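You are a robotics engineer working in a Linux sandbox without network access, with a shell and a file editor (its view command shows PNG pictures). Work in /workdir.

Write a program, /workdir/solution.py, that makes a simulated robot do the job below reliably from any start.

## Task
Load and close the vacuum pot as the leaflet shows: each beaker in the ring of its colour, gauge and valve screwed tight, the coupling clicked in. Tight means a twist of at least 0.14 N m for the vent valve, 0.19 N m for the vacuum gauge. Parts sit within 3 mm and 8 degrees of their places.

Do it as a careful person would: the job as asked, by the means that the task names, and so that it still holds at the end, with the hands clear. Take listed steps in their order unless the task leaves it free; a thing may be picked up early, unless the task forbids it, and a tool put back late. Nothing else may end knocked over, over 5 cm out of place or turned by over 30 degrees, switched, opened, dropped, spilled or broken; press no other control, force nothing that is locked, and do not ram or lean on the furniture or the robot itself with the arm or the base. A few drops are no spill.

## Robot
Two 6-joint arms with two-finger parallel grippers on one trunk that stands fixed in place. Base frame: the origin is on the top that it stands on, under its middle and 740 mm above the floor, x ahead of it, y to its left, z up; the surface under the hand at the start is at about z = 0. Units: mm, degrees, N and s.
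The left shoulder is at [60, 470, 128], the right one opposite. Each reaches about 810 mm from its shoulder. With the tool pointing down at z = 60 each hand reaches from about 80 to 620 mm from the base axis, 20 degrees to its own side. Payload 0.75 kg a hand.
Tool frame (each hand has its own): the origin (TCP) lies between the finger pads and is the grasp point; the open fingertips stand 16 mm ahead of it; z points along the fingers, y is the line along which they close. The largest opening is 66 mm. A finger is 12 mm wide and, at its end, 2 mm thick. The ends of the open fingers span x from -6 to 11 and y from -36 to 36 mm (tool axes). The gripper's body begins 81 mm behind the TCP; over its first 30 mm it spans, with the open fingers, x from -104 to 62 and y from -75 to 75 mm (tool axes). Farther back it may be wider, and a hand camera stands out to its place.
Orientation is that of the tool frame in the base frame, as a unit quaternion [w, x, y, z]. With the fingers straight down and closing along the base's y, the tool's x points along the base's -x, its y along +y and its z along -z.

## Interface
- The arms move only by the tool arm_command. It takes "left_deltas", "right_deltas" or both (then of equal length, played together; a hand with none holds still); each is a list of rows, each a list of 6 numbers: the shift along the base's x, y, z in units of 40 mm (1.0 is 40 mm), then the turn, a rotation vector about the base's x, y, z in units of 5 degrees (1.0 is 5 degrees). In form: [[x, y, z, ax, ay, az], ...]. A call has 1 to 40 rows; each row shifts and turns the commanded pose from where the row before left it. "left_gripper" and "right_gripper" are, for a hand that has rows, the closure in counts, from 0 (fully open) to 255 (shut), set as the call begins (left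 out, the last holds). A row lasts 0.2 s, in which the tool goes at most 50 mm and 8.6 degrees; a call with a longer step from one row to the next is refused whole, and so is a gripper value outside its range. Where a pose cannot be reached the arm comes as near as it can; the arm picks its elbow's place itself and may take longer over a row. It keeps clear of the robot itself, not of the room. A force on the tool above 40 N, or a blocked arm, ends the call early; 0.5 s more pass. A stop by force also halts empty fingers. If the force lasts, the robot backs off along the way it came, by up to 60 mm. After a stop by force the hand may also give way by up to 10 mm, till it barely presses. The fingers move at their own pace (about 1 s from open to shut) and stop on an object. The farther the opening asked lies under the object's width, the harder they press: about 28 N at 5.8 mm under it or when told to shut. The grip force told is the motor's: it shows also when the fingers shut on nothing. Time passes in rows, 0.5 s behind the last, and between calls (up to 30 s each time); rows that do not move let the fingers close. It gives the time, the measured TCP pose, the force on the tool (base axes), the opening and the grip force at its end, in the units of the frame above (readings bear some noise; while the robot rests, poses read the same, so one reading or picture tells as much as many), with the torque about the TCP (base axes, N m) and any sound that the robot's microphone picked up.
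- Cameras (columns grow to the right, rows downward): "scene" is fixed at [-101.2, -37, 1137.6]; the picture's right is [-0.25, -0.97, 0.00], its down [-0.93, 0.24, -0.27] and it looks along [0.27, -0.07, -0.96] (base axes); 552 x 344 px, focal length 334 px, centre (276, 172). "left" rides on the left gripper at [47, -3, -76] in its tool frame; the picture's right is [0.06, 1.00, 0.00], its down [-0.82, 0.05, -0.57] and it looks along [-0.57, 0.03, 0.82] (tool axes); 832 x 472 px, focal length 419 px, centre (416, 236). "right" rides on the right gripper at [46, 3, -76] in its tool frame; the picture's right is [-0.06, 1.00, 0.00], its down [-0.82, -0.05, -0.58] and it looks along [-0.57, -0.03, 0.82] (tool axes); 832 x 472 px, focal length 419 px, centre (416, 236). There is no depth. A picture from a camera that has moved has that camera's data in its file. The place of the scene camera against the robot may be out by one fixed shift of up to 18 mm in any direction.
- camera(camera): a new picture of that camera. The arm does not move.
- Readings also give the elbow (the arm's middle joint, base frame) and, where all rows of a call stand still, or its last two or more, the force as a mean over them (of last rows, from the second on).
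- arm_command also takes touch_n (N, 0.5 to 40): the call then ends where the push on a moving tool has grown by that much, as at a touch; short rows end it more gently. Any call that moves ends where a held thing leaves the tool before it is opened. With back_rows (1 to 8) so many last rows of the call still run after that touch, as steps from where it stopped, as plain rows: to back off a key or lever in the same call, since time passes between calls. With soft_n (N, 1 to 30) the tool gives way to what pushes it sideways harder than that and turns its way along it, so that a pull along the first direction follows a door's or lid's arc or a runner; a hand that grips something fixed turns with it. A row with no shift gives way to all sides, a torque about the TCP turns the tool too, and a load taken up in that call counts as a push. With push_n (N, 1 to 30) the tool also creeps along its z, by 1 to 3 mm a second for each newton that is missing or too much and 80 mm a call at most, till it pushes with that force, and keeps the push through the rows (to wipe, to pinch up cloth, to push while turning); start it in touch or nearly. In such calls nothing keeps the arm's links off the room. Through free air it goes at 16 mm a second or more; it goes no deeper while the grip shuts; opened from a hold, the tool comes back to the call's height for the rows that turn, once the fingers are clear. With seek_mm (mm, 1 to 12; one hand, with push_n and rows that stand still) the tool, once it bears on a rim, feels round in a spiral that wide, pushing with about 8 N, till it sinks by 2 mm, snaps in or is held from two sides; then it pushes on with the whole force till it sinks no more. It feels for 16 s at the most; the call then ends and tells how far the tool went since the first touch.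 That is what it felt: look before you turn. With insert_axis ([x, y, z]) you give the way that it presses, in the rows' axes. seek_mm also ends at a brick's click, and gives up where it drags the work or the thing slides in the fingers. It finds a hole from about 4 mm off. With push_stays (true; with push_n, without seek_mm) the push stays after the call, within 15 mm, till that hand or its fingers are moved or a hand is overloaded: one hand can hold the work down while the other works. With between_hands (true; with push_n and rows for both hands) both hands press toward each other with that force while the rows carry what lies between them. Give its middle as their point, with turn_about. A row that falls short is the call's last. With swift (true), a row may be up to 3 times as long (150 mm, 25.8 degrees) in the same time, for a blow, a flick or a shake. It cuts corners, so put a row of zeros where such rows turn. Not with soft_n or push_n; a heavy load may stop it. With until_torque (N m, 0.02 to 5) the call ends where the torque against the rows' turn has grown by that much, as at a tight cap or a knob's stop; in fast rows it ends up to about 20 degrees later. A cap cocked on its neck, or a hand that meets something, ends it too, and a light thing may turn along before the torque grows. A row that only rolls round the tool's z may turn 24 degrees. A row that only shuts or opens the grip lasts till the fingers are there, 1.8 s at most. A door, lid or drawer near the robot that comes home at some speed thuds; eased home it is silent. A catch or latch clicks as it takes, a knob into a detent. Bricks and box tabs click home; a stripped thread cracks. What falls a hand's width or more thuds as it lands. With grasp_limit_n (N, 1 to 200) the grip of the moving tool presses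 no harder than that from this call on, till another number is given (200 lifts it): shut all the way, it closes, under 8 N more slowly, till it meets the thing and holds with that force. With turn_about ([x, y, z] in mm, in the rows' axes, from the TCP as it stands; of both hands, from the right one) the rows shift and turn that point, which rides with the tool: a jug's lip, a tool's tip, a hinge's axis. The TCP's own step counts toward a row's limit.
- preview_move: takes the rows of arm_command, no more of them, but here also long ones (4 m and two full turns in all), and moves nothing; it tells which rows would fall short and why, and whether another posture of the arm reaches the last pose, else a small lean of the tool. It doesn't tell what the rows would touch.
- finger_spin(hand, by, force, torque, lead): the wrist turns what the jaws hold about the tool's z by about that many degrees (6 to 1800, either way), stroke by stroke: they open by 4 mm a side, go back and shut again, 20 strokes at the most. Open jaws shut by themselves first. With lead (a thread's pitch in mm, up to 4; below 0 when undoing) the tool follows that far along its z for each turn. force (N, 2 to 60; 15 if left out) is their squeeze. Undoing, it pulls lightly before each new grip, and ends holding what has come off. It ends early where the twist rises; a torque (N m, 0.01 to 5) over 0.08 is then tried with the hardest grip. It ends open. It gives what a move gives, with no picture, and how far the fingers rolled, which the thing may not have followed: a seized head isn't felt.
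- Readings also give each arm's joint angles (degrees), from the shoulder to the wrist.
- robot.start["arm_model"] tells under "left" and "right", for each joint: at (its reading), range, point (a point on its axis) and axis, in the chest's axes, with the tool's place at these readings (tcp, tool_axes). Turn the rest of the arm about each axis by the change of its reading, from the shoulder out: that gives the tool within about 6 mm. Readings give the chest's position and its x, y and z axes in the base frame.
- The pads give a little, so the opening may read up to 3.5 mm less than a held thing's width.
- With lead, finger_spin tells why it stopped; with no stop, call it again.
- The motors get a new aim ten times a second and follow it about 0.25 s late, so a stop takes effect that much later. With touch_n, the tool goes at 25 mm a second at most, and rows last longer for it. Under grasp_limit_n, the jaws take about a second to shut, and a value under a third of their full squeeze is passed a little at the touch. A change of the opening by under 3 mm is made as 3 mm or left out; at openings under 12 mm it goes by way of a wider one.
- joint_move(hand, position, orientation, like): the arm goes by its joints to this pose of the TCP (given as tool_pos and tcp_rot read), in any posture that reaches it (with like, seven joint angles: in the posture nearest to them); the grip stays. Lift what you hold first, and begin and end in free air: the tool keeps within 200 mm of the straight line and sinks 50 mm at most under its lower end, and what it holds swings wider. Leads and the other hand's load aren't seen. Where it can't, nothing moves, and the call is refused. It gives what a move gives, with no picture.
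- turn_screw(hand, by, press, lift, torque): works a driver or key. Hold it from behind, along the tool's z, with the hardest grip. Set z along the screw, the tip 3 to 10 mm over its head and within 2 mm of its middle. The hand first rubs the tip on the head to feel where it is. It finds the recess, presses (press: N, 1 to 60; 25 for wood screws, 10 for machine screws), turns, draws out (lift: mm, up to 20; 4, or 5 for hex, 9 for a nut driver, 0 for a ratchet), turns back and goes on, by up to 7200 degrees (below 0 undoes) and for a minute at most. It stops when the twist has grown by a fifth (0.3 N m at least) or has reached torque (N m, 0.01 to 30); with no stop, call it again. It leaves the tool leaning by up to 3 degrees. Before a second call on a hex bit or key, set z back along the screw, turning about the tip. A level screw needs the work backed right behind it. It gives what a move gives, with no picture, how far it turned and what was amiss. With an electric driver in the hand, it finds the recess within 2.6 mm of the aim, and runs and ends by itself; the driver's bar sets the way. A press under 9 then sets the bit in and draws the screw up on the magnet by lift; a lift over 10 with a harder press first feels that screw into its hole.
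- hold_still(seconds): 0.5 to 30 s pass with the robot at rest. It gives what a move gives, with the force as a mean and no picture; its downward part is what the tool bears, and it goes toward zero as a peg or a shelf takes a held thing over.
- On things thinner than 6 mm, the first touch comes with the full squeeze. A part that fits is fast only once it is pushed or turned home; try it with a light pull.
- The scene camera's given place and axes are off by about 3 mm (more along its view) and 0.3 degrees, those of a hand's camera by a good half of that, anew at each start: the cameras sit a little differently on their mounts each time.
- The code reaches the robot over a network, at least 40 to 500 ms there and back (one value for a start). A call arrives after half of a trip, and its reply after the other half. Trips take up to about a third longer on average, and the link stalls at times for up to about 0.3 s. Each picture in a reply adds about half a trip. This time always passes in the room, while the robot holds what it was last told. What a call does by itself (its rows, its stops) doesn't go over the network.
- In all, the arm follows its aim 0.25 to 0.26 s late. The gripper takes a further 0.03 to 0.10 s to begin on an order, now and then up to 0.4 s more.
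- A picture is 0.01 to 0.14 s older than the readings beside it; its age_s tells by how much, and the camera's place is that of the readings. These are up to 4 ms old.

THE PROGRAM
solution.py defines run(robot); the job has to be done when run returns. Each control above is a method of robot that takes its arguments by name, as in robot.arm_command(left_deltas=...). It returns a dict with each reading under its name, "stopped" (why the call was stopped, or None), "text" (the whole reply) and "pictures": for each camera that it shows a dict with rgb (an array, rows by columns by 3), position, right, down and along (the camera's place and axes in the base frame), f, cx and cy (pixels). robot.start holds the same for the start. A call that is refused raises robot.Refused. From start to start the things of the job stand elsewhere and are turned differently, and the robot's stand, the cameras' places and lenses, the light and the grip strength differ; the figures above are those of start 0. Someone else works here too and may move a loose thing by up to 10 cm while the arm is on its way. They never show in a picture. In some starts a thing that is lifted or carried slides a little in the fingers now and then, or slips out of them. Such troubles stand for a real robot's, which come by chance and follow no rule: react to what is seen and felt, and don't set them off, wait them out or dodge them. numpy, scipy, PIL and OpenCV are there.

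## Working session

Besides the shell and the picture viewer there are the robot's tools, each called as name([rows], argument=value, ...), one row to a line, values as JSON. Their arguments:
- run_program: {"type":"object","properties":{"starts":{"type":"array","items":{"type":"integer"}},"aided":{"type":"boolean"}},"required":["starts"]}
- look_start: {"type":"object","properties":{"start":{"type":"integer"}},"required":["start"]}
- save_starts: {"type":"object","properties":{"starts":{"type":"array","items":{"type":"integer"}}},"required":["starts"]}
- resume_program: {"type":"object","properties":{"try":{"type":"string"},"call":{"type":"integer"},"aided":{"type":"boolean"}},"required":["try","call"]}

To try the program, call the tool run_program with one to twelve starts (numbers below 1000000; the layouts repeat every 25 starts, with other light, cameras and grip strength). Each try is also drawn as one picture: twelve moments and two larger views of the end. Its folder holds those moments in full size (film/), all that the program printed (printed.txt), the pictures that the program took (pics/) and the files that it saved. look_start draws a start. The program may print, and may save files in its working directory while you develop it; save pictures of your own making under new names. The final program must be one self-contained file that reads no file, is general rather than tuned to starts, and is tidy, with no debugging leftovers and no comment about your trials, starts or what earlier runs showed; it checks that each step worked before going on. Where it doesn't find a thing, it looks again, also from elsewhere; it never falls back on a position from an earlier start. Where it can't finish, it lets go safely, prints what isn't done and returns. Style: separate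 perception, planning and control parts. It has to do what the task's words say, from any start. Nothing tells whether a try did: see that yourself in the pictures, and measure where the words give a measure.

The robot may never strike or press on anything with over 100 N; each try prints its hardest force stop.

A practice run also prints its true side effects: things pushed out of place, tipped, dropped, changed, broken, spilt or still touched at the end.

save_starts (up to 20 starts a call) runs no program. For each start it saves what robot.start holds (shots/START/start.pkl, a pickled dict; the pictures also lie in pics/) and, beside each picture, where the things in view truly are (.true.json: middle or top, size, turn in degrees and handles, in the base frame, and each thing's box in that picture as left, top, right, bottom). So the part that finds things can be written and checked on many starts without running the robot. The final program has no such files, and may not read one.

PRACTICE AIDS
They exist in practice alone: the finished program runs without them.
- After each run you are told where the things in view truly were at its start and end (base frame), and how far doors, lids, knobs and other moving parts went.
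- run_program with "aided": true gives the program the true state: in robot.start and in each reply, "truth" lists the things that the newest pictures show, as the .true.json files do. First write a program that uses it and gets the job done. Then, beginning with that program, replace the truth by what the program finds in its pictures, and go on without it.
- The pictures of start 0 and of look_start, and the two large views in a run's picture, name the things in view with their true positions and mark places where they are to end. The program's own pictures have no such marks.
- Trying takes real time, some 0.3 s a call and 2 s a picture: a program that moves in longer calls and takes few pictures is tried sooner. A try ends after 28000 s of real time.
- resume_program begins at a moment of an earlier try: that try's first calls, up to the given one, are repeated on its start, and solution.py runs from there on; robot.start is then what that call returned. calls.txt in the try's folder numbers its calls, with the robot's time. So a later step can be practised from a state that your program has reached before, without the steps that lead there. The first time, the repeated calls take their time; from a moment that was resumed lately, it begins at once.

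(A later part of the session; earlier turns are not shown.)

```bash
cd /workdir; cat src/10_geometry.py src/20_perception.py
```

```text
"""Load and close the vacuum pot.

The program has four parts:

* geometry:   rigid motions and the kinematics of the two arms,
* perception: models of the things, fitted to the hand cameras' pictures together
              with the errors of the arms, so that the robot calibrates itself as it looks,
* control:    moving a soft, sticking arm to where it is meant to be,
* planning:   the leaflet's steps, each one checked and if need be done again.

Units are mm, degrees, N and s. Poses are 4 x 4 matrices in the base frame.
"""
import contextlib
import itertools

import cv2
import numpy as np
from scipy.spatial.transform import Rotation


class Setback(Exception):
    """A step did not go as planned."""


# --------------------------------------------------------------------------------------
# Geometry
# --------------------------------------------------------------------------------------

SIDES = ("left", "right")
MIRROR = {"left": -1.0, "right": 1.0}
UPPER_ARM = np.array([59.5, 0.0, 300.0])
FOREARM = 300.0
WRIST_TO_TCP = 199.8
TOOL_DOWN = np.diag([-1.0, 1.0, -1.0])


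def turn(vector):
    """Rotation matrix of a rotation vector in degrees."""
    return cv2.Rodrigues(np.radians(np.asarray(vector, float)))[0]


def turn_vector(rotation):
    """Rotation vector, in degrees, of a rotation matrix."""
    return np.degrees(Rotation.from_matrix(rotation).as_rotvec())


def about_y(angle):
    return turn([0, angle, 0])


def about_z(angle):
    return turn([0, 0, angle])


def pose(position, rotation=None):
    result = np.eye(4)
    result[:3, 3] = position
    if rotation is not None:
        result[:3, :3] = rotation
    return result


def inverse(motion):
    return pose(-motion[:3, :3].T @ motion[:3, 3], motion[:3, :3].T)


def apply(motion, points):
    return np.asarray(points, float) @ motion[:3, :3].T + motion[:3, 3]


def shifted(motion, shift):
    return pose(motion[:3, 3] + shift, motion[:3, :3])


def at_height(motion, z):
    return shifted(motion, [0, 0, z - motion[2, 3]])


def wrap(angle):
    return (angle + 180.0) % 360.0 - 180.0


def bearing(vector):
    return float(np.degrees(np.arctan2(vector[1], vector[0])))


def direction(angle):
    return about_z(angle)[:, 0]


def yaw_of(motion):
    return bearing(motion[:3, 0])


def tilt_of(motion):
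    return float(np.degrees(np.arccos(np.clip(abs(motion[2, 2]), 0, 1))))


def tool_pose(position, heading, pitch=0.0):
    """Fingers down, the camera looking towards `heading`; `pitch` lifts the fingers that way."""
    return pose(position, about_z(heading) @ about_y(-pitch) @ TOOL_DOWN)


def heading_of(tool):
    return bearing(np.cross(tool[:3, 1], [0, 0, 1]))


def shoulder(side):
    return np.array([60.0, -470.0 * MIRROR[side], 128.0])


def azimuth(side, position):
    """Bearing of a place from the arm's shoulder."""
    return bearing(np.asarray(position)[:2] - shoulder(side)[:2])


def forward(side, joints):
    """Nominal TCP pose, and a point on each joint's axis with the axis itself."""
    sign = MIRROR[side]
    point, frame = shoulder(side), np.eye(3)
    links = (np.zeros(3), UPPER_ARM, [0, 0, FOREARM], np.zeros(3), np.zeros(3), [0, 0, WRIST_TO_TCP])
    points, axes = [], []
    for angle, rolls, link in zip(joints, (1, 0, 0, 1, 0, 1), links):
        axis = np.array([0.0, 0.0, sign] if rolls else [0.0, 1.0, 0.0])
        points.append(point)
        axes.append(frame @ axis)
        frame = frame @ turn(axis * angle)
        point = point + frame @ link
    return pose(point, frame), np.array(points), np.array(axes)


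def jacobian(side, joints, point):
    """Shift of `point` (mm) and turn of the tool (degrees) for one degree of each joint."""
    _, points, axes = forward(side, joints)
    return np.vstack([np.radians(np.cross(axes, point - points)).T, axes.T])


def solve_joints(side, tool):
    """Joint angles (elbow up) of a nominal TCP pose."""
    sign = MIRROR[side]
    wrist = tool[:3, 3] - WRIST_TO_TCP * tool[:3, 2] - shoulder(side)
    reach, upper = np.hypot(wrist[0], wrist[1]), np.linalg.norm(UPPER_ARM)
    crank = np.degrees(np.arctan2(UPPER_ARM[0], UPPER_ARM[2]))
    cosine = (wrist @ wrist - upper ** 2 - FOREARM ** 2) / (2 * upper * FOREARM)
    bend = np.arccos(np.clip(cosine, -1, 1))
    lean = np.arctan2(reach, wrist[2]) - np.arctan2(FOREARM * np.sin(bend), upper + FOREARM * np.cos(bend))
    waist, lift, elbow = bearing(wrist), np.degrees(lean) - crank, np.degrees(bend) + crank
    rest = (about_z(waist) @ about_y(lift + elbow)).T @ tool[:3, :3]
    return np.array([sign * waist, lift, elbow, sign * bearing(rest[:2, 2]),
                     np.degrees(np.arccos(np.clip(rest[2, 2], -1, 1))),
                     sign * bearing([-rest[2, 0], rest[2, 1]])])


def within_range(joints):
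    """Whether the joints keep a margin from their stops and from the stretched arm."""
    return bool(np.all(joints > [-170, -100, 22, -120, 8, -173]) and np.all(joints < [170, 67, 172, 120, 123, 173]))


def pose_error(actual, wanted, point=(0, 0, 0)):
    """Shift of a point of the tool, and turn, that lead from `actual` to `wanted`."""
    return np.r_[apply(wanted, point) - apply(actual, point), turn_vector(wanted[:3, :3] @ actual[:3, :3].T)]


class Calibration:
    """How an arm and its camera differ from their readings.

    The 17 errors are: joint offsets (6), shift (3) and tilt (2) of the arm's foot,
    shift (3) and turn (3) of the camera on its mount.
    """

    SPREAD = np.r_[0.8, 0.8, 0.8, 3.0, 3.0, 3.0, 5.0, 5.0, 3.0, 0.25, 0.25, [1.2] * 3, [0.15] * 3]

    def __init__(self, side):
        self.side = side
        self.mount, self.mount_readings = np.eye(4), 0
        self.errors = np.zeros(len(self.SPREAD))

    def read_mount(self, joints, camera):
        """Average the camera's nominal place on the tool over readings taken together."""
        self.mount_readings += 1
        step = pose_error(self.mount, inverse(forward(self.side, joints)[0]) @ camera) / self.mount_readings
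        self.mount = pose(self.mount[:3, 3] + step[:3], turn(step[3:]) @ self.mount[:3, :3])

    def joints_behind(self, camera):
        """The joint readings that go with a reading of the camera's pose."""
        return solve_joints(self.side, camera @ inverse(self.mount))

    def _foot(self):
        centre = shoulder(self.side) * [1, 1, 0]
        tilt = turn([self.errors[9], self.errors[10], 0])
        return pose(centre - tilt @ centre + self.errors[6:9], tilt)

    def tool(self, joints):
        return self._foot() @ forward(self.side, joints + self.errors[:6])[0]

    def joints(self, tool):
        return solve_joints(self.side, inverse(self._foot()) @ tool) - self.errors[:6]

    def camera_in_tool(self):
        return pose(self.mount[:3, 3] + self.errors[11:14], turn(self.errors[14:17]) @ self.mount[:3, :3])

    def camera(self, reading):
        return self.tool(self.joints_behind(reading)) @ self.camera_in_tool()


# --------------------------------------------------------------------------------------
# Perception: pictures
# --------------------------------------------------------------------------------------

# Log ratios red/green and blue/green, log brightness against the picture's bright parts; then their spreads.
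COLOURS = {
    "red": ((1.05, 0.04, -0.7), (0.7, 0.2, 1.1)),
    "orange": ((0.72, -0.44, -0.5), (0.22, 0.22, 0.8)),
    "blue": ((-0.4, 0.4, -0.7), (0.3, 0.24, 1.0)),
    "teal": ((-0.22, 0.0, -0.5), (0.16, 0.14, 0.7)),
    "brass": ((0.27, -0.95, -0.7), (0.2, 0.45, 1.2)),
    "white": ((0.0, -0.02, 0.3), (0.14, 0.14, 0.35)),
    "black": ((0.03, -0.03, -1.2), (0.2, 0.2, 0.8)),
}

REDNESS, BRIGHTNESS = 0, 2

# A finger as its own camera sees it: x, y beyond half the opening, and z in the tool frame.
FINGER = np.array([[-26, 6, -57], [-1.5, 0, 16], [8.5, 0, 16], [20, 21, -35.5], [28, 23, -47], [28, 70, -47],
                   [-26, 110, -57]], float)


def camera_pose(shot):
    """The camera's pose as the readings give it."""
    left, _, right = np.linalg.svd(np.array([shot["right"], shot["down"], shot["along"]]).T)
    return pose(shot["position"], left @ right)


def sample(image, pixels):
    """An image's values at a two-dimensional array of places."""
    if not pixels.size:
        return np.zeros(pixels.shape[:2] + image.shape[2:], image.dtype)
    return cv2.remap(image, pixels.astype(np.float32), None, cv2.INTER_LINEAR)


class MapStore:
    """Keeps the arrays that were used last, up to a number of bytes."""

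    def __init__(self, room):
        self.room, self.arrays = room, {}

    def fetch(self, key, make):
        self.arrays[key] = self.arrays.pop(key) if key in self.arrays else make()
        while sum(array.nbytes for array in self.arrays.values()) > self.room:
            del self.arrays[next(iter(self.arrays))]
        return self.arrays[key]


class Picture:
    """A hand camera's picture, with the maps that models are matched against."""

    FULL_SCALE = 30000
    maps, numbers = MapStore(85e6), itertools.count()

    def __init__(self, shot, calibration, opening):
        self.number, self.calibration = next(self.numbers), calibration
        self.reading = camera_pose(shot)
        self.focal = float(shot["f"])
        self.centre = np.array([shot["cx"], shot["cy"]], np.float32) - 0.5
        self.rgb = np.asarray(shot["rgb"], np.uint8)
        self.clear = self._clear_of_fingers(opening)
        strength = np.sqrt(np.einsum("hijk,hijk->ij", self.slopes, self.slopes))
        self.grain = max(0.02, float(np.median(strength[self.clear > 0])))

    @property
    def camera(self):
        return self.calibration.camera(self.reading)

    @property
    def slopes(self):
        """How steeply each colour changes to the right and downwards."""
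        def make():
            smooth = cv2.GaussianBlur(np.sqrt(self.rgb.astype(np.float32) + 8), (0, 0), 0.7)
            return np.array([cv2.Sobel(smooth, cv2.CV_32F, *order, scale=1 / 8) for order in ((1, 0), (0, 1))])

        return self.maps.fetch((self.number, "slopes"), make)

    def _clear_of_fingers(self, opening):
        clear = np.ones(self.rgb.shape[:2], np.uint8)
        for sign in (1, -1):
            outline = apply(inverse(self.calibration.mount), (FINGER + [0, opening / 2, 0]) * [1, sign, 1])
            cv2.fillPoly(clear, [np.round(self.project(outline)).astype(np.int32)], 0)
        clear = cv2.erode(clear, cv2.getStructuringElement(cv2.MORPH_ELLIPSE, (19, 19)))
        return np.pad(clear[3:-3, 3:-3], 3)

    def project(self, points):
        """Pixels of points in the camera's frame."""
        return self.centre + self.focal * points[..., :2] / np.maximum(points[..., 2:], 1e-3)

    def normals(self, points, tangents):
        """Unit normals, in the picture, of edges in the camera's frame."""
        along = tangents[..., :2] * points[..., 2:] - points[..., :2] * tangents[..., 2:]
        along = along / (np.hypot(along[..., :1], along[..., 1:]) + 1e-9)
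        return np.concatenate([along[..., 1:], -along[..., :1]], axis=-1)

    def shows(self, points):
        return sample(self.clear, self.project(points)[None])[0] > 0

    @property
    def tones(self):
        """Each pixel's colour in the terms of COLOURS."""
        def make():
            red, green, blue = cv2.split(np.log(cv2.GaussianBlur(self.rgb.astype(np.float32), (0, 0), 0.8) + 6))
            bright = (red + green + blue) / 3
            level = np.float32(np.percentile(bright[::3, ::3][self.clear[::3, ::3] > 0], 75))
            return np.array([red - green, blue - green, bright - level])

        return self.maps.fetch((self.number, "tones"), make)

    def _field(self, kind):
        if kind == "edges":
            right, down = self.slopes
            xx, yy, xy = (np.einsum("ijk,ijk->ij", *pair) for pair in ((right, right), (down, down), (right, down)))
            return np.dstack([xx - yy, 2 * xy]) * (self.clear / (xx + yy + (4 * self.grain) ** 2))[..., None]
        misfits = (np.square((tone - middle) / spread) for tone, middle, spread in zip(self.tones, *COLOURS[kind]))
        return self.clear * np.exp(-0.5 * sum(map(np.square, misfits)))

    def measure(self, kind, blur, points):
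        """How much of a colour or, for "edges", of an edge with its doubled angle shows at the points.

        The maps are kept as whole numbers and, the more they are blurred, at ever lower resolution.
        """
        def make():
            sharp = self.maps.fetch((self.number, kind), lambda: (self._field(kind) * self.FULL_SCALE).astype(np.int16))
            return cv2.resize(cv2.GaussianBlur(sharp, (0, 0), blur), None, fx=zoom, fy=zoom)

        zoom = min(1.0, 1.1 / blur)
        blurred = self.maps.fetch((self.number, kind, blur), make)
        return sample(blurred, (self.project(points) + 0.5) * zoom - 0.5) / np.float32(self.FULL_SCALE)

    def edges_near(self, pixels, normals, window):
        """For each model point, the offset along its normal of the likeliest edge, and a weight."""
        steps = np.arange(-window - 0.5, window + 0.75, 0.5)
        places = pixels[:, None] + steps[:, None] * normals[:, None]
        slope_x, slope_y = (sample(slope, places) for slope in self.slopes)
        normal_x, normal_y = normals[:, 0, None, None], normals[:, 1, None, None]
        across = np.linalg.norm(slope_x * normal_x + slope_y * normal_y, axis=2)
        along = np.linalg.norm(slope_x * normal_y - slope_y * normal_x, axis=2)
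        before, middle, after = across[:, :-2], across[:, 1:-1], across[:, 2:]
        peaks = (middle >= before) & (middle > after) & (middle > 1.7 * along[:, 1:-1]) & (middle > 2 * self.grain)
        peaks = peaks * middle / (middle + 4 * self.grain) * sample(self.clear, places[:, 1:-1])
        best = np.arange(len(pixels)), np.argmax(peaks * np.exp(-1.5 * (steps[1:-1] / window) ** 2), axis=1)
        bend = np.minimum(before[best] - 2 * middle[best] + after[best], -1e-6)
        return steps[1:-1][best[1]] + np.clip(0.25 * (before[best] - after[best]) / bend, -0.5, 0.5), peaks[best]


# --------------------------------------------------------------------------------------
# Perception: what the things look like
# --------------------------------------------------------------------------------------

def circle(radius, z, x=0.0, y=0.0):
    """Points and tangents of a level circle."""
    angles = np.linspace(0, 2 * np.pi, int(np.clip(3 * radius, 24, 150)), endpoint=False)
    outward = np.c_[np.cos(angles), np.sin(angles), 0 * angles]
    return [x, y, z] + radius * outward, np.cross([0, 0, 1], outward)


def line(start, end):
    start, span = np.array(start, float), np.subtract(end, start)
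    count = int(np.clip(np.linalg.norm(span) / 2, 6, 40))
    return start + np.linspace(0.1, 0.9, count)[:, None] * span, np.tile(span / np.linalg.norm(span), (count, 1))


def lines(*corners):
    return [line(start, end) for start, end in zip(corners, corners[1:])]


class Shape:
    """A thing's edges, colours and bulk in its own frame, whose origin is the middle of its foot.

    patches: (colour, points); walls: cones (foot radius, foot z, top radius, top z) round the z axis, which
    show as outlines; solids: tubes (x, y, inner radius, outer radius, foot z, top z), which hide what is behind.
    A thing that is not round has a key: (the turns that leave its edges much alike, a colour channel,
    points where that channel is high, points where it is low).
    """

    def __init__(self, edges, patches=(), walls=(), solids=(), key=None):
        self.edges, self.patches, self.walls, self.solids, self.key = edges, patches, walls, solids, key
        self.keyed = key is not None
        points = np.vstack([points for points, _ in edges])
        self.radius = float(np.hypot(points[:, 0], points[:, 1]).max())
        self.height = float(points[:, 2].max())
        self.size = len(points)
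        self.sketch = [np.vstack([part[np.linspace(0, len(part), int(1.8 * len(part) ** 0.5), False, dtype=int)]
                                  for part in parts]) for parts in zip(*edges)]

    def outline(self, eye):
        """Points, tangents and edge numbers of all that may show as an edge from `eye`."""
        edges = list(self.edges)
        for foot_radius, foot_z, top_radius, top_z in self.walls:
            level = foot_radius + (top_radius - foot_radius) * (eye[2] - foot_z) / (top_z - foot_z)
            spread = np.degrees(np.arccos(np.clip(level / max(np.hypot(eye[0], eye[1]), 1e-6), -1, 1)))
            for sign in (1, -1):
                outward = direction(bearing(eye) + sign * spread)
                edges.append(line(foot_radius * outward + [0, 0, foot_z], top_radius * outward + [0, 0, top_z]))
        numbers = np.concatenate([np.full(len(points), number) for number, (points, _) in enumerate(edges)])
        return np.vstack([points for points, _ in edges]), np.vstack([tangents for _, tangents in edges]), numbers

    def hides(self, points, eye):
        """Which of the points lie behind this shape's bulk."""
        hidden = np.zeros(len(points), bool)
        rays = eye - points
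        rise = np.where(np.abs(rays[:, 2]) < 1e-6, 1e-6, rays[:, 2])
        for x, y, inner, outer, foot, top in self.solids:
            enter, leave = np.clip(np.sort([(z - points[:, 2]) / rise for z in (foot + 0.3, top - 0.3)], 0), 0, 1)
            start, run = points[:, :2] - [x, y], rays[:, :2]
            nearest = np.clip(-(start * run).sum(axis=1) / ((run ** 2).sum(axis=1) + 1e-9), enter, leave)
            first, closest, last = np.linalg.norm(start + np.array([enter, nearest, leave])[..., None] * run, axis=2)
            hidden |= (leave > enter) & (closest < outer - 0.2) & (np.maximum(first, last) > inner + 0.2)
        return hidden


class Toppled(Shape):
    """A fitting that has tipped over by `tilt` towards x. It is made of round sections (radius, foot z, top z).

    Its frame is level and lies in the middle of the widest section.
    """

    def __init__(self, tilt, colour, sections):
        radius, foot, top = max(sections)
        self.tilt = tilt
        self.tipping = pose([0, 0, 0], about_y(tilt)) @ pose([0, 0, -(foot + top) / 2])
        stems = [section for section in sections if section[0] < radius]
        rims = [(radius, foot), (radius, top)] + [(size, low if low < foot else high) for size, low, high in stems]
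        self.upright = Shape([circle(size - 0.3, z) for size, z in rims],
                             walls=[(size, low, size, high) for size, low, high in sections],
                             solids=[(0, 0, 0, size - 0.3, low, high) for size, low, high in sections])
        points, tangents, numbers = self.outline(np.array([100.0, 0.0, 300.0]))
        body = circle(0.7 * radius, (top - foot) / 2) if tilt == 180 else circle(5, radius / 2)
        brass = np.vstack([line((0, 0, low), (0, 0, high))[0] for _, low, high in stems])
        super().__init__([(points[numbers == number], tangents[numbers == number]) for number in np.unique(numbers)],
                         [(colour, body[0]), ("brass", apply(self.tipping, brass))])
        self.keyed = tilt < 180

    def rest(self, turned=0.0):
        """How high its frame stands over the ground, if it is turned by so much towards upright."""
        return -min((points @ about_y(turned))[:, 2].min() for points, _ in self.edges)

    def outline(self, eye):
        points, tangents, numbers = self.upright.outline(apply(inverse(self.tipping), eye))
        return apply(self.tipping, points), tangents @ self.tipping[:3, :3].T, numbers

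    def hides(self, points, eye):
        return self.upright.hides(apply(inverse(self.tipping), points), apply(inverse(self.tipping), eye))


BOARD_TOP = 8.0
SEATS = [("red", (30.4, 30.4)), ("white", (-30.4, 30.4)), ("grey", (30.4, -30.4)), ("red", (-30.4, -30.4))]
PORT_SPACING = 60.0
RIB = np.vstack([circle(3.9, z, 73.3)[0] for z in (25, 35, 44)])
PORTS = [circle(7.6, 44, 0, y)[0] for y in (PORT_SPACING, -PORT_SPACING)]

POT = Shape(
    [circle(78.7, 74), circle(80.3, 73.5), circle(92.5, 69), circle(78.0, 8.6),
     *lines((78, -3.9, 45.6), (69.1, -3.9, 45.6), (69.1, 3.9, 45.6), (78, 3.9, 45.6)),
     *(line((x, y, 10), (x, y, 45)) for x in (69.1, 78) for y in (-3.9, 3.9))],
    solids=[(0, 0, 78.7, 80.3, 0, 74), (0, 0, 80, 92.5, 66, 69), (73.3, 0, 0, 4, 8, 45.6)],
    key=(range(0, 360, 3), BRIGHTNESS, np.vstack([RIB @ about_z(12), RIB @ about_z(-12)]), RIB))
CARRIER = Shape(
    [circle(75.2, 4), circle(7, 58), *(circle(radius, 16, *seat) for _, seat in SEATS for radius in (17.7, 21.5)),
     *lines((75, -5.4, 4), (67.1, -5.4, 4), (67.1, 5.4, 4), (75, 5.4, 4))],
    patches=[("teal", circle(70, 4)[0][::5]),
             *((colour, circle(19.6, 16, *seat)[0][::4]) for colour, seat in SEATS if colour != "grey")],
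    walls=[(7.5, 4, 7.5, 57)],
    solids=[(0, 0, 0, 75.2, 0, 4), (0, 0, 0, 7, 4, 58), *((*seat, 17.7, 21.5, 4, 16) for _, seat in SEATS)],
    key=((0, 180), BRIGHTNESS, *(circle(19.6, 16, *seat)[0] for _, seat in SEATS[1:3])))
RESIN = np.vstack([circle(radius, 40.4)[0] for radius in (5, 10, 14)])
PLAIN_BEAKER, RED_BEAKER = (
    Shape([circle(19.6, 52), circle(17.6, 52), circle(17.5, 40.4), circle(16.6, 0.3)], patches,
          walls=[(16.7, 2, 18.1, 40)], solids=[(0, 0, 0, 16.4, 0, 40.4)])
    for patches in ([], [("red", circle(12, 40.4)[0])]))
RING = Shape([circle(radius, z) for radius in (92, 82) for z in (11.7, 1.3)], [("orange", circle(87, 12)[0][::2])],
             solids=[(0, 0, 82, 92, 0, 12)])
LID = Shape(
    [circle(92.9, 23.9), circle(92.9, 13.6),
     *lines(*((10.9 * x, 73.6 * y, 44) for x, y in ((1, -1), (1, 1), (-1, 1), (-1, -1), (1, -1)))),
     *(circle(radius, 44, 0, y) for y in (PORT_SPACING, -PORT_SPACING) for radius in (9.65, 5.3)),
     circle(9.65, 44), circle(7.3, 44)],
    patches=[("red", PORTS[0][::2]), ("blue", PORTS[1][::2])],
    solids=[(0, y, 0, 11, 24, 44) for y in range(-63, 64, 9)], key=((0, 180), REDNESS, *PORTS))
GAUGE = Shape([circle(20.05, 42.3), circle(23.05, 41), circle(23, 22)],
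              [("white", circle(12, 42.3)[0]), ("black", circle(21.7, 41.4)[0][::2])],
              walls=[(23, 22, 23, 41)], solids=[(0, 0, 0, 22.8, 22, 41)])
VALVE = Shape([circle(12.3, 42), circle(12.3, 24.7), circle(3.65, 42)],
              [("red", circle(8.5, 42)[0]), ("brass", circle(1.5, 42.5)[0][::4])],
              walls=[(12.8, 26, 12.8, 40)], solids=[(0, 0, 0, 12.3, 24.5, 42)])
COUPLING = Shape([circle(3.93, 52), circle(4.85, 35.7), circle(8.87, 33.4), circle(8.8, 14.9)],
                 [("blue", circle(7, 33.7)[0]), ("brass", circle(2, 52)[0][::3])],
                 walls=[(4.6, 47, 3.93, 52), (8.85, 14.5, 8.85, 33.5)],
                 solids=[(0, 0, 0, 3.9, 34, 52), (0, 0, 0, 4.6, 35, 47), (0, 0, 0, 8.7, 14.5, 33.7)])
TOPPLED = {GAUGE: [Toppled(tilt, "black", [(6.3, 0, 10), (9.3, 10, 22), (23.0, 22, 41.5)]) for tilt in (54, 90, 180)],
           VALVE: [Toppled(tilt, "red", [(4.7, 0, 10), (7.9, 10, 20), (12.5, 24.5, 42)]) for tilt in (71, 90, 180)],
           COUPLING: [Toppled(90, "blue", [(3.6, 0, 14.5), (8.85, 14.5, 33.7), (4.3, 33.7, 52)])]}
```

```bash
cd /workdir; cat src/25_scene.py
```

```text
# --------------------------------------------------------------------------------------
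# Perception: where the things are
# --------------------------------------------------------------------------------------

def motions(offsets):
    """Poses of shifts and rotation vectors, six numbers each."""
    offsets = np.asarray(offsets, float)
    result = np.tile(np.eye(4), offsets.shape[:-1] + (1, 1))
    result[..., :3, :3] = Rotation.from_rotvec(np.radians(offsets[..., 3:])).as_matrix()
    result[..., :3, 3] = offsets[..., :3]
    return result


def offset_between(first, second):
    return pose_error(np.eye(4), inverse(first) @ second)


def variances(sideways, height, tilt, yaw):
    return np.diag(np.square([sideways, sideways, height, tilt, tilt, yaw], dtype=float))


def in_grip(along_pads, across_pads, swing, twist):
    """Covariance, in the tool's frame, of a thing that slides, swings and twists between the pads."""
    return np.diag(np.square([0.6 * along_pads, across_pads, along_pads, 0.25 * swing, swing, twist], dtype=float))


def carried(place):
    """How small motions of a frame show as motions of something fixed to it at `place`."""
    back = place[:3, :3].T
    return np.block([[back, back @ np.radians(np.cross(place[:3, 3], np.eye(3)))], [np.zeros((3, 3)), back]])


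SEARCH_REACH = 190.0
STANDING = variances(2, 0.1, 0.05, 2)
MISLAID = variances(30, 0.1, 0.05, 30)


def grid(*axes):
    return np.array(np.meshgrid(*axes, indexing="ij"), float).reshape(len(axes), -1).T


def steps_within(reach, step):
    count = int(np.ceil(reach / step))
    return np.arange(-count, count + 1) * step


def upright(place, z):
    return pose([place[0, 3], place[1, 3], z], about_z(yaw_of(place)))


class Thing:
    """Something on the table. Its `place` is given against the tool of the arm that holds it (`holder`), or
    against the thing that it has been put on (`base`), or else in the base frame."""

    def __init__(self, name, shape, foot_z):
        self.name, self.shape, self.foot_z = name, shape, foot_z
        self.postures = [shape] + TOPPLED.get(shape, [])
        self.place = pose([0, 0, foot_z])
        self.holder = self.base = None
        self.known = False

    @property
    def pose(self):
        if self.holder:
            return self.holder.tool @ self.place
        return self.base.pose @ self.place if self.base else self.place

    @property
    def toppled(self):
        return self.shape is not self.postures[0]

    @property
    def stack(self):
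        """The thing itself and all that it rests on."""
        return [self] + (self.base.stack if self.base else [])

    @property
    def position(self):
        return self.pose[:3, 3]

    def rides_with(self, picture):
        """Whether it is held by the hand whose camera took the picture."""
        return self.holder is not None and self.holder.calibration is picture.calibration

    def seen_from(self, picture):
        """Its pose in a picture's camera frame."""
        if self.rides_with(picture):
            return inverse(picture.calibration.camera_in_tool()) @ self.place
        return inverse(picture.camera) @ self.pose

    def pixel_size(self, picture):
        """How many mm a pixel spans at its top."""
        return np.linalg.norm(apply(self.seen_from(picture), [0, 0, self.shape.height])) / picture.focal

    def best_views(self, pictures):
        """The pictures that have most of it in view, the best first; a mere glimpse is easily misread."""
        shares = np.array([picture.shows(apply(self.seen_from(picture), self.shape.sketch[0])).mean()
                           for picture in pictures])
        return [pictures[index] for index in np.argsort(-shares) if shares[index] >= 0.6 * shares.max()]


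class Sighting:
    """A shape fitted to the edges of one picture.

    `seen` is its pose in the camera's frame; an offset d from there has the log likelihood
    pull.d - d.information.d / 2. `support` is the share of its edges in view that the picture bears out.
    """

    def __init__(self, picture, outline, start, prior, window):
        self.picture, self.seen = picture, start
        self.information, self.pull = np.zeros((6, 6)), np.zeros(6)
        self.support = self.count = 0
        points, tangents, numbers = outline
        stiffness = np.linalg.inv(prior)
        for width in np.r_[np.geomspace(window, 2.0, 2 + int(window / 2)), 2.0]:
            shown = picture.shows(apply(self.seen, points))
            shown &= np.bincount(numbers, shown)[numbers] > 3
            if shown.sum() < 12:
                self.support = 0
                return
            self._refine(points[shown], tangents[shown], numbers[shown], width, start, stiffness)

    @property
    def merit(self):
        return self.support ** 4 * self.count

    def _refine(self, points, tangents, numbers, window, start, stiffness):
        """One robust step. Each edge has an offset of its own, for errors of the model and for blur."""
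        picture, rotation = self.picture, self.seen[:3, :3]
        placed = apply(self.seen, points)
        normals = picture.normals(placed, tangents @ rotation.T)
        misfit, quality = picture.edges_near(picture.project(placed), normals, window)
        scale = picture.focal / placed[:, 2:]
        outward = scale * np.c_[normals, -(normals * placed[:, :2]).sum(axis=1) / placed[:, 2]] @ rotation
        own = numbers[:, None] == np.unique(numbers)
        slopes = np.c_[outward, np.radians(np.cross(points, outward)), own]
        restraint = np.diag(np.r_[np.zeros(6), 1 / (0.25 ** 2 + (0.12 * (scale.T @ own)[0] / own.sum(axis=0)) ** 2)])
        prior = np.pad(stiffness, (0, own.shape[1]))
        drift = np.pad(offset_between(start, self.seen), (0, own.shape[1]))
        noise, step = window / 4, np.zeros(slopes.shape[1])
        for _ in range(4):
            weights = quality / (noise ** 2 + (misfit - slopes @ step) ** 2)
            normal = slopes.T @ (weights[:, None] * slopes) + restraint
            step = np.linalg.solve(normal + prior, slopes.T @ (weights * misfit) - prior @ drift)
        self.seen = self.seen @ motions(step[:6])
        self.information = normal[:6, :6] - normal[:6, 6:] @ np.linalg.solve(normal[6:, 6:], normal[6:, :6])
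        self.pull = stiffness @ (drift + step)[:6]
        self.count = len(points)
        self.support = float(np.mean((quality > 0) & (np.abs(misfit - slopes @ step) < 0.8)))


class Scene:
    """A Kalman filter over the errors of both arms and the places of all things."""

    GATE = 30.0
    NOISE = variances(0.15, 0.25, 0.15, 0.15)

    def __init__(self, calibrations, things):
        self.calibrations, self.things = list(calibrations), list(things)
        sizes = [len(Calibration.SPREAD)] * len(self.calibrations) + [6] * len(self.things)
        self.slots = {member: slice(end - size, end)
                      for member, size, end in zip(self.calibrations + self.things, sizes, np.cumsum(sizes))}
        self.covariance = np.zeros((sum(sizes), sum(sizes)))
        self.dice = np.random.default_rng(0)
        for calibration in self.calibrations:
            self.forget(calibration, np.diag(Calibration.SPREAD ** 2))

    def forget(self, member, covariance):
        """Keep the estimate of an arm's errors or of a thing's place, but start its uncertainty afresh."""
        slot = self.slots[member]
        self.covariance[slot, :] = self.covariance[:, slot] = 0
        self.covariance[slot, slot] = covariance

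    def loosen(self, thing, covariance):
        """Allow for a motion of a thing, in its own frame or if held in the tool's. A round one's turn is left out."""
        frame = carried(thing.place) if thing.holder else np.eye(6)
        frame[5] *= thing.shape.keyed
        self.covariance[self.slots[thing], self.slots[thing]] += frame @ covariance @ frame.T

    def put(self, thing, place, covariance, holder=None, base=None):
        thing.place, thing.holder, thing.base, thing.known = place, holder, base, True
        self.forget(thing, 0)
        self.loosen(thing, covariance)

    def slopes(self, thing, picture):
        """How the thing's pose in a picture depends on the state."""
        seen = thing.seen_from(picture)
        slopes = np.zeros((6, len(self.covariance)))
        for member in thing.stack:
            slopes[:, self.slots[member]] = carried(inverse(member.pose) @ thing.pose)
        for calibration in {picture.calibration, thing.holder.calibration if thing.holder else picture.calibration}:
            for index, errors in enumerate(np.eye(len(Calibration.SPREAD)) * 1e-3):
                calibration.errors += errors
                slopes[:, self.slots[calibration].start + index] = offset_between(seen, thing.seen_from(picture)) / 1e-3
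                calibration.errors -= errors
        return slopes

    def uncertainty(self, thing, picture):
        slopes = self.slopes(thing, picture)
        return slopes @ self.covariance @ slopes.T + self.NOISE

    def fuse(self, thing, sighting, roughness=1.0):
        """Take a sighting in, unless it is too surprising; returns how surprising it is."""
        slopes = self.slopes(thing, sighting.picture)
        shared = self.covariance @ slopes.T
        expected = slopes @ shared + self.NOISE * roughness ** 2
        information = sighting.information
        predicted = offset_between(sighting.seen, thing.seen_from(sighting.picture))
        gain = np.linalg.inv(np.eye(6) + information @ expected)
        force = gain @ (sighting.pull - information @ predicted)
        final = predicted + expected @ force
        surprise = final @ information @ final - 2 * sighting.pull @ final + force @ expected @ force
        if surprise < self.GATE:
            change = shared @ force
            self.covariance -= shared @ gain @ information @ shared.T
            self.covariance = (self.covariance + self.covariance.T) / 2
            for calibration in self.calibrations:
                calibration.errors += change[self.slots[calibration]]
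            for other in self.things:
                other.place = other.place @ motions(change[self.slots[other]])
            if thing.holder:
                meant = sighting.seen @ motions(predicted + slopes @ change)
                thing.place = thing.place @ motions(offset_between(thing.seen_from(sighting.picture), meant))
        return surprise

    def hidden(self, thing, seen, points, picture):
        """Which points of a thing, at the pose `seen`, lie behind itself or another thing."""
        hidden = thing.shape.hides(points, inverse(seen)[:3, 3])
        for other in self.things:
            if other.known and other is not thing:
                to_other = inverse(other.seen_from(picture))
                hidden |= other.shape.hides(apply(to_other @ seen, points), to_other[:3, 3])
        return hidden

    def fit(self, thing, picture, seen, prior, window):
        points, tangents, numbers = thing.shape.outline(inverse(seen)[:3, 3])
        open_view = ~self.hidden(thing, seen, points, picture)
        return Sighting(picture, (points[open_view], tangents[open_view], numbers[open_view]), seen, prior, window)

    def match(self, thing, picture, poses, blur):
        """How well the picture's edges and colours go with the thing at each of many poses in the camera's frame."""
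        shape = thing.shape
        kept = ~shape.hides(shape.sketch[0], inverse(poses[len(poses) // 2])[:3, 3])
        points, tangents = (part[kept].astype(np.float32) for part in shape.sketch)

        def scores(batch):
            rotations, origins = batch[:, :3, :3].transpose(0, 2, 1), batch[:, None, :3, 3]
            placed = points @ rotations + origins
            across, down = picture.normals(placed, tangents @ rotations).T
            straight, slanted = picture.measure("edges", blur, placed).T
            edges = np.sum(straight * (across ** 2 - down ** 2) + slanted * 2 * across * down, axis=0)
            colours = sum(picture.measure(colour, blur, patch.astype(np.float32) @ rotations + origins).mean(axis=1)
                          for colour, patch in shape.patches)
            return edges / max(len(points), 1) + 0.6 * colours / max(len(shape.patches), 1)

        batches = np.array_split(poses.astype(np.float32), len(poses) // 800 + 1)
        return np.concatenate([scores(batch) for batch in batches])

    def search(self, thing, pictures, reach, turning=0.0):
        """The offsets from its place, within `reach` and `turning`, at which the thing matches the pictures best."""
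        views = [(picture, thing.seen_from(picture)) for picture in pictures]
        pixel = min(thing.pixel_size(picture) for picture in pictures)
        deviations = np.sqrt(np.diag(self.uncertainty(thing, pictures[0])))
        rise, tilt = deviations[2], deviations[3:5].max()
        rises = [0.0] if rise * thing.shape.radius < 500 * pixel ** 2 else [-1.3 * rise, 0.0, 1.3 * rise]

        def scores(offsets, step):
            blur, poses = float(np.ceil(1.1 * step / pixel)) / 2, motions(offsets)
            return sum(self.match(thing, picture, seen @ poses, blur) for picture, seen in views)

        def refine(peak):
            for scale in (1.0, 0.7, 0.45, 0.3):
                fineness = max(scale * step, 2 * pixel)
                if thing.shape.keyed and scale in (1.0, 0.45):
                    shifts = steps_within(2 * step * (scale == 1.0 and thing.shape.radius < 50), step)
                    near = grid(peak[0] + shifts, peak[1] + shifts, *peak[2:5], steps_within(turning, fineness))
                    peak = near[np.argmax(scores(near, fineness))]
                ray = inverse(views[0][1] @ motions(peak))[:3, 3]
                spread = [step / 2, step / 2, rise, tilt, tilt, step * thing.shape.keyed]
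                draws = scale * self.dice.normal(size=(150, 6)) * spread
                draws[:, :2] += draws[:, 2:3] * np.clip(ray[:2] / ray[2], -2, 2)
                near = peak + np.vstack([np.zeros(6), draws])
                rated = scores(near, fineness)
                peak = near[np.argmax(rated)]
            return rated.max(), peak

        step = max(4 * pixel, reach / (50 if thing.shape.radius < 50 else 32))
        offsets = grid(steps_within(reach, step), steps_within(reach, step), rises, 0, 0, 0)
        offsets = offsets[self.is_vacant(thing, apply(thing.pose, offsets[:, :3]))]
        coarse, found = scores(offsets, step) if len(offsets) else np.zeros(1), []
        least = max(0.6 * coarse.max(), 0.02)
        while len(found) < 5 and coarse.max() > least:
            peak = offsets[np.argmax(coarse)]
            coarse[np.hypot(*(offsets - peak)[:, :2].T) < 2.5 * step] = -np.inf
            found.append(refine(peak))
        found.sort(key=lambda candidate: -candidate[0])
        return [peak for score, peak in found if score >= 0.8 * found[0][0]]

    def search_grip(self, thing, picture, spread):
        """The offsets, drawn from the uncertainty of a held thing's place, at which it matches the picture best."""
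        seen, root = thing.seen_from(picture), np.linalg.cholesky(spread)

        def ranked(centre, scale, count, blur):
            offsets = centre + scale * self.dice.normal(size=(count, 6)) @ root.T
            return offsets[np.argsort(-self.match(thing, picture, seen @ motions(offsets), blur))]

        offsets, peaks = ranked(np.zeros(6), 1.2, 5000, 3.0), []
        poses = seen @ motions(offsets)
        points = thing.shape.sketch[0][::4]
        pixels = picture.project(points @ poses[:, :3, :3].transpose(0, 2, 1) + poses[:, None, :3, 3])
        while len(peaks) < 12 and len(offsets):
            peaks.append(offsets[0])
            apart = np.linalg.norm(pixels - pixels[0], axis=2).mean(axis=1) > 5
            offsets, pixels = offsets[apart], pixels[apart]
        for scale, blur in ((0.3, 2.0), (0.15, 1.5), (0.07, 1.0)):
            peaks = [ranked(peak, scale, 120, blur)[0] for peak in peaks]
        return [np.zeros(6)] + peaks

    def is_vacant(self, thing, positions):
        """Whether no other thing of a like size is known to stand at each of the positions."""
        vacant = np.ones(len(positions), bool)
        for other in self.things:
            if other.known and other is not thing and max(other.shape.radius, thing.shape.radius) < 30:
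                apart = positions - other.position
                vacant &= (np.hypot(apart[:, 0], apart[:, 1]) > other.shape.radius) | (np.abs(apart[:, 2]) > 30)
        return vacant

    def sight(self, thing, picture, reach=0.0, turning=0.0):
        """Fit the thing where it is expected, or within `reach` of there; None if it does not show."""
        seen, spread = thing.seen_from(picture), self.uncertainty(thing, picture)
        pixel = thing.pixel_size(picture)
        deviations = np.sqrt(np.diag(spread))
        reach, turning = max(reach, 3 * deviations[:2].max()), max(turning, min(3 * deviations[5], 180))
        blur = np.hypot(0.5 * deviations[2], thing.shape.radius * np.radians(deviations[3:5].max())) / pixel
        if thing.holder and max(reach, 3 * deviations[2]) > 6 * pixel:
            offsets = self.search_grip(thing, picture, spread)
        elif reach > 3 * pixel and not thing.holder:
            offsets = self.search(thing, [picture], reach, turning)
        else:
            offsets = [np.zeros(6)]
        support, share = (0.55, 0.15) if reach > 6 else (0.42, 0.05)
        if thing.rides_with(picture):
            support = 0.62 if reach > 9 else 0.72
        prior = spread + variances(3 * pixel, 0.1, 0.1, 1.5)
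        windows = [3.5] if blur < 1.5 else [3.5, 7.0]
        fits = [self.fit(thing, picture, seen @ motions(offset), prior, window)
                for offset in offsets for window in windows]
        fits = [fit for fit in fits if fit.support > support and fit.count >= max(20, share * thing.shape.size)]
        return max(fits, key=lambda fit: fit.merit, default=None)

    def observe(self, thing, picture):
        """Refine a known thing's place, and the arm's errors, by a picture; returns whether it showed there.

        From afar, edges that lie close together get mixed up, so a poor fit counts as a rough one, not as a move.
        """
        sighting = self.sight(thing, picture)
        roughnesses = (1, 3) if thing.holder is None and thing.pixel_size(picture) > 0.45 else (1,)
        return sighting is not None and any(self.fuse(thing, sighting, rough) < self.GATE for rough in roughnesses)

    def track(self, things, pictures, drifts):
        """Observe a thing and what it rests on, allowing ever more drift until it shows; returns those that showed."""
        missing = list(things)
        for drift in drifts:
            covariance, sought = self.covariance.copy(), missing
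            for thing in sought:
                self.loosen(thing, drift)
            missing = [thing for thing in sought if not any([self.observe(thing, picture) for picture in pictures])]
            if missing == sought:
                self.covariance = covariance
            if things[0] not in missing:
                break
        return [thing for thing in things if thing not in missing]

    def calibrate(self, anchor, pictures):
        """A first estimate of an arm's errors from one large thing, which may be moved between two pictures."""
        calibration, height = pictures[0].calibration, anchor.place[2, 3]
        sightings = []
        for picture in pictures:
            sighting = self.sight(anchor, picture, SEARCH_REACH, 40 if sightings else 180)
            if sighting and sighting.support > 0.6:
                sightings.append(sighting)
                anchor.place = upright(picture.camera @ sighting.seen, height)
        if len(sightings) < 4:
            return False

        def explain(moved_at):
            calibration.errors[:] = 0
            for roughness in (20, 6, 4):
                self.forget(calibration, np.diag(Calibration.SPREAD ** 2))
                cost = 8.0 if moved_at else 0.0
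                for number, sighting in enumerate(sightings):
                    if number in (0, moved_at):
                        self.put(anchor, upright(sighting.picture.camera @ sighting.seen, height), MISLAID)
                    cost += min(self.fuse(anchor, sighting, roughness), self.GATE)
            return cost + np.sum((calibration.errors / Calibration.SPREAD) ** 2)

        explain(min(range(len(sightings)), key=explain))
        return True

    def discover(self, thing, pictures, reach):
        """Look for a standing thing, with all that it rests on, within `reach` of its place in several pictures."""
        bottom, origin = thing.stack[-1], thing.pose
        place = bottom.place
        for offset in self.search(thing, pictures, reach, 180):
            bottom.place = upright(origin @ motions(offset) @ inverse(origin) @ place, place[2, 3] + offset[2])
            if any(self.sight(thing, picture) for picture in pictures):
                return True
        bottom.place = place
        return False

    def recognise(self, thing, landmarks, pictures, around, reach):
        """Find a thing within `reach` of a pose, at that height or on the ground, in any posture.

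        The first of the landmarks on it tells where it is, and the last how it is turned.
        """
        guesses = [(thing.shape, around[2, 3]), (thing.postures[0], thing.foot_z)]
        guesses += [(shape, BOARD_TOP / 2 + shape.rest()) for shape in thing.postures[1:]]
        landmark, rise = landmarks[0], BOARD_TOP / 2 if thing.foot_z else 0.4
        best = 0.0, thing.shape, around
        for thing.shape, height in guesses:
            self.put(thing, at_height(around, height), variances(2, rise, 1.5 if thing.toppled else 0.05, 2))
            if self.discover(landmark, pictures, reach):
                for thing.place in [thing.place] + [thing.place @ pose([0, 0, 0], about_z(180))] * thing.toppled:
                    sightings = (self.sight(landmark, picture) for picture in pictures)
                    merit = sum(sighting.merit for sighting in sightings if sighting)
                    if merit > max(best[0], 0.3 * landmark.shape.size):
                        best = merit, thing.shape, thing.place
        merit, thing.shape, place = best
        self.put(thing, place, variances(1.5, rise / 4, 1.5 if thing.toppled else 0.05, 2))
        views = landmark.best_views(pictures)
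        if merit and landmarks[-1] is not landmark:
            self.discover(landmarks[-1], views, 2)
        if merit and landmarks[-1].shape.key:
            self.orient(landmarks[-1], views)
        thing.known = merit > 0
        return thing.known

    def reconcile(self, pictures, roughness):
        """Estimate everything afresh from pictures of standing things, starting from what is known so far."""
        things = [thing for thing in self.things if thing.known]
        sightings = [(thing, self.sight(thing, picture)) for picture in pictures for thing in things]
        sightings = sorted((pair for pair in sightings if pair[1]), key=lambda pair: -pair[1].support * pair[1].count)
        for calibration in self.calibrations:
            self.forget(calibration, np.diag(Calibration.SPREAD ** 2))
        for thing in things:
            self.put(thing, upright(thing.place, thing.foot_z), MISLAID)
        for thing, sighting in sightings:
            self.fuse(thing, sighting, roughness)

    def tone(self, thing, points, picture, channel):
        """A colour channel of the picture at points of a thing, leaving out glare; NaN where they do not show."""
        seen = thing.seen_from(picture)
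        shown = picture.shows(apply(seen, points))
        if shown.any():
            shown &= ~self.hidden(thing, seen, points + [0, 0, 0.5], picture)
        if shown.mean() < 0.3:
            return np.nan
        return np.percentile(sample(picture.tones[channel], picture.project(apply(seen, points[shown]))[None]), 30)

    def orient(self, thing, pictures):
        """Turn a thing that is not round, with all that it rests on, to where its key and then its edges show best."""
        turns, channel, high, low = thing.shape.key
        bottom = thing.stack[-1]

        def contrast(picture):
            return np.nan_to_num(self.tone(thing, high, picture, channel) - self.tone(thing, low, picture, channel))

        def agreement(picture):
            fit = self.fit(thing, picture, thing.seen_from(picture), variances(1.5, 0.5, 0.3, 0.5), 3.0)
            return fit.support * fit.count

        for angles, rate in ((turns, contrast), (steps_within(10, 1.5), agreement)):
            places = [bottom.place @ pose([0, 0, 0], about_z(angle)) for angle in angles]
            ratings = np.zeros(len(places))
            for picture in pictures:
                for index, bottom.place in enumerate(places):
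                    ratings[index] += rate(picture)
            bottom.place = places[np.argmax(ratings)]
```

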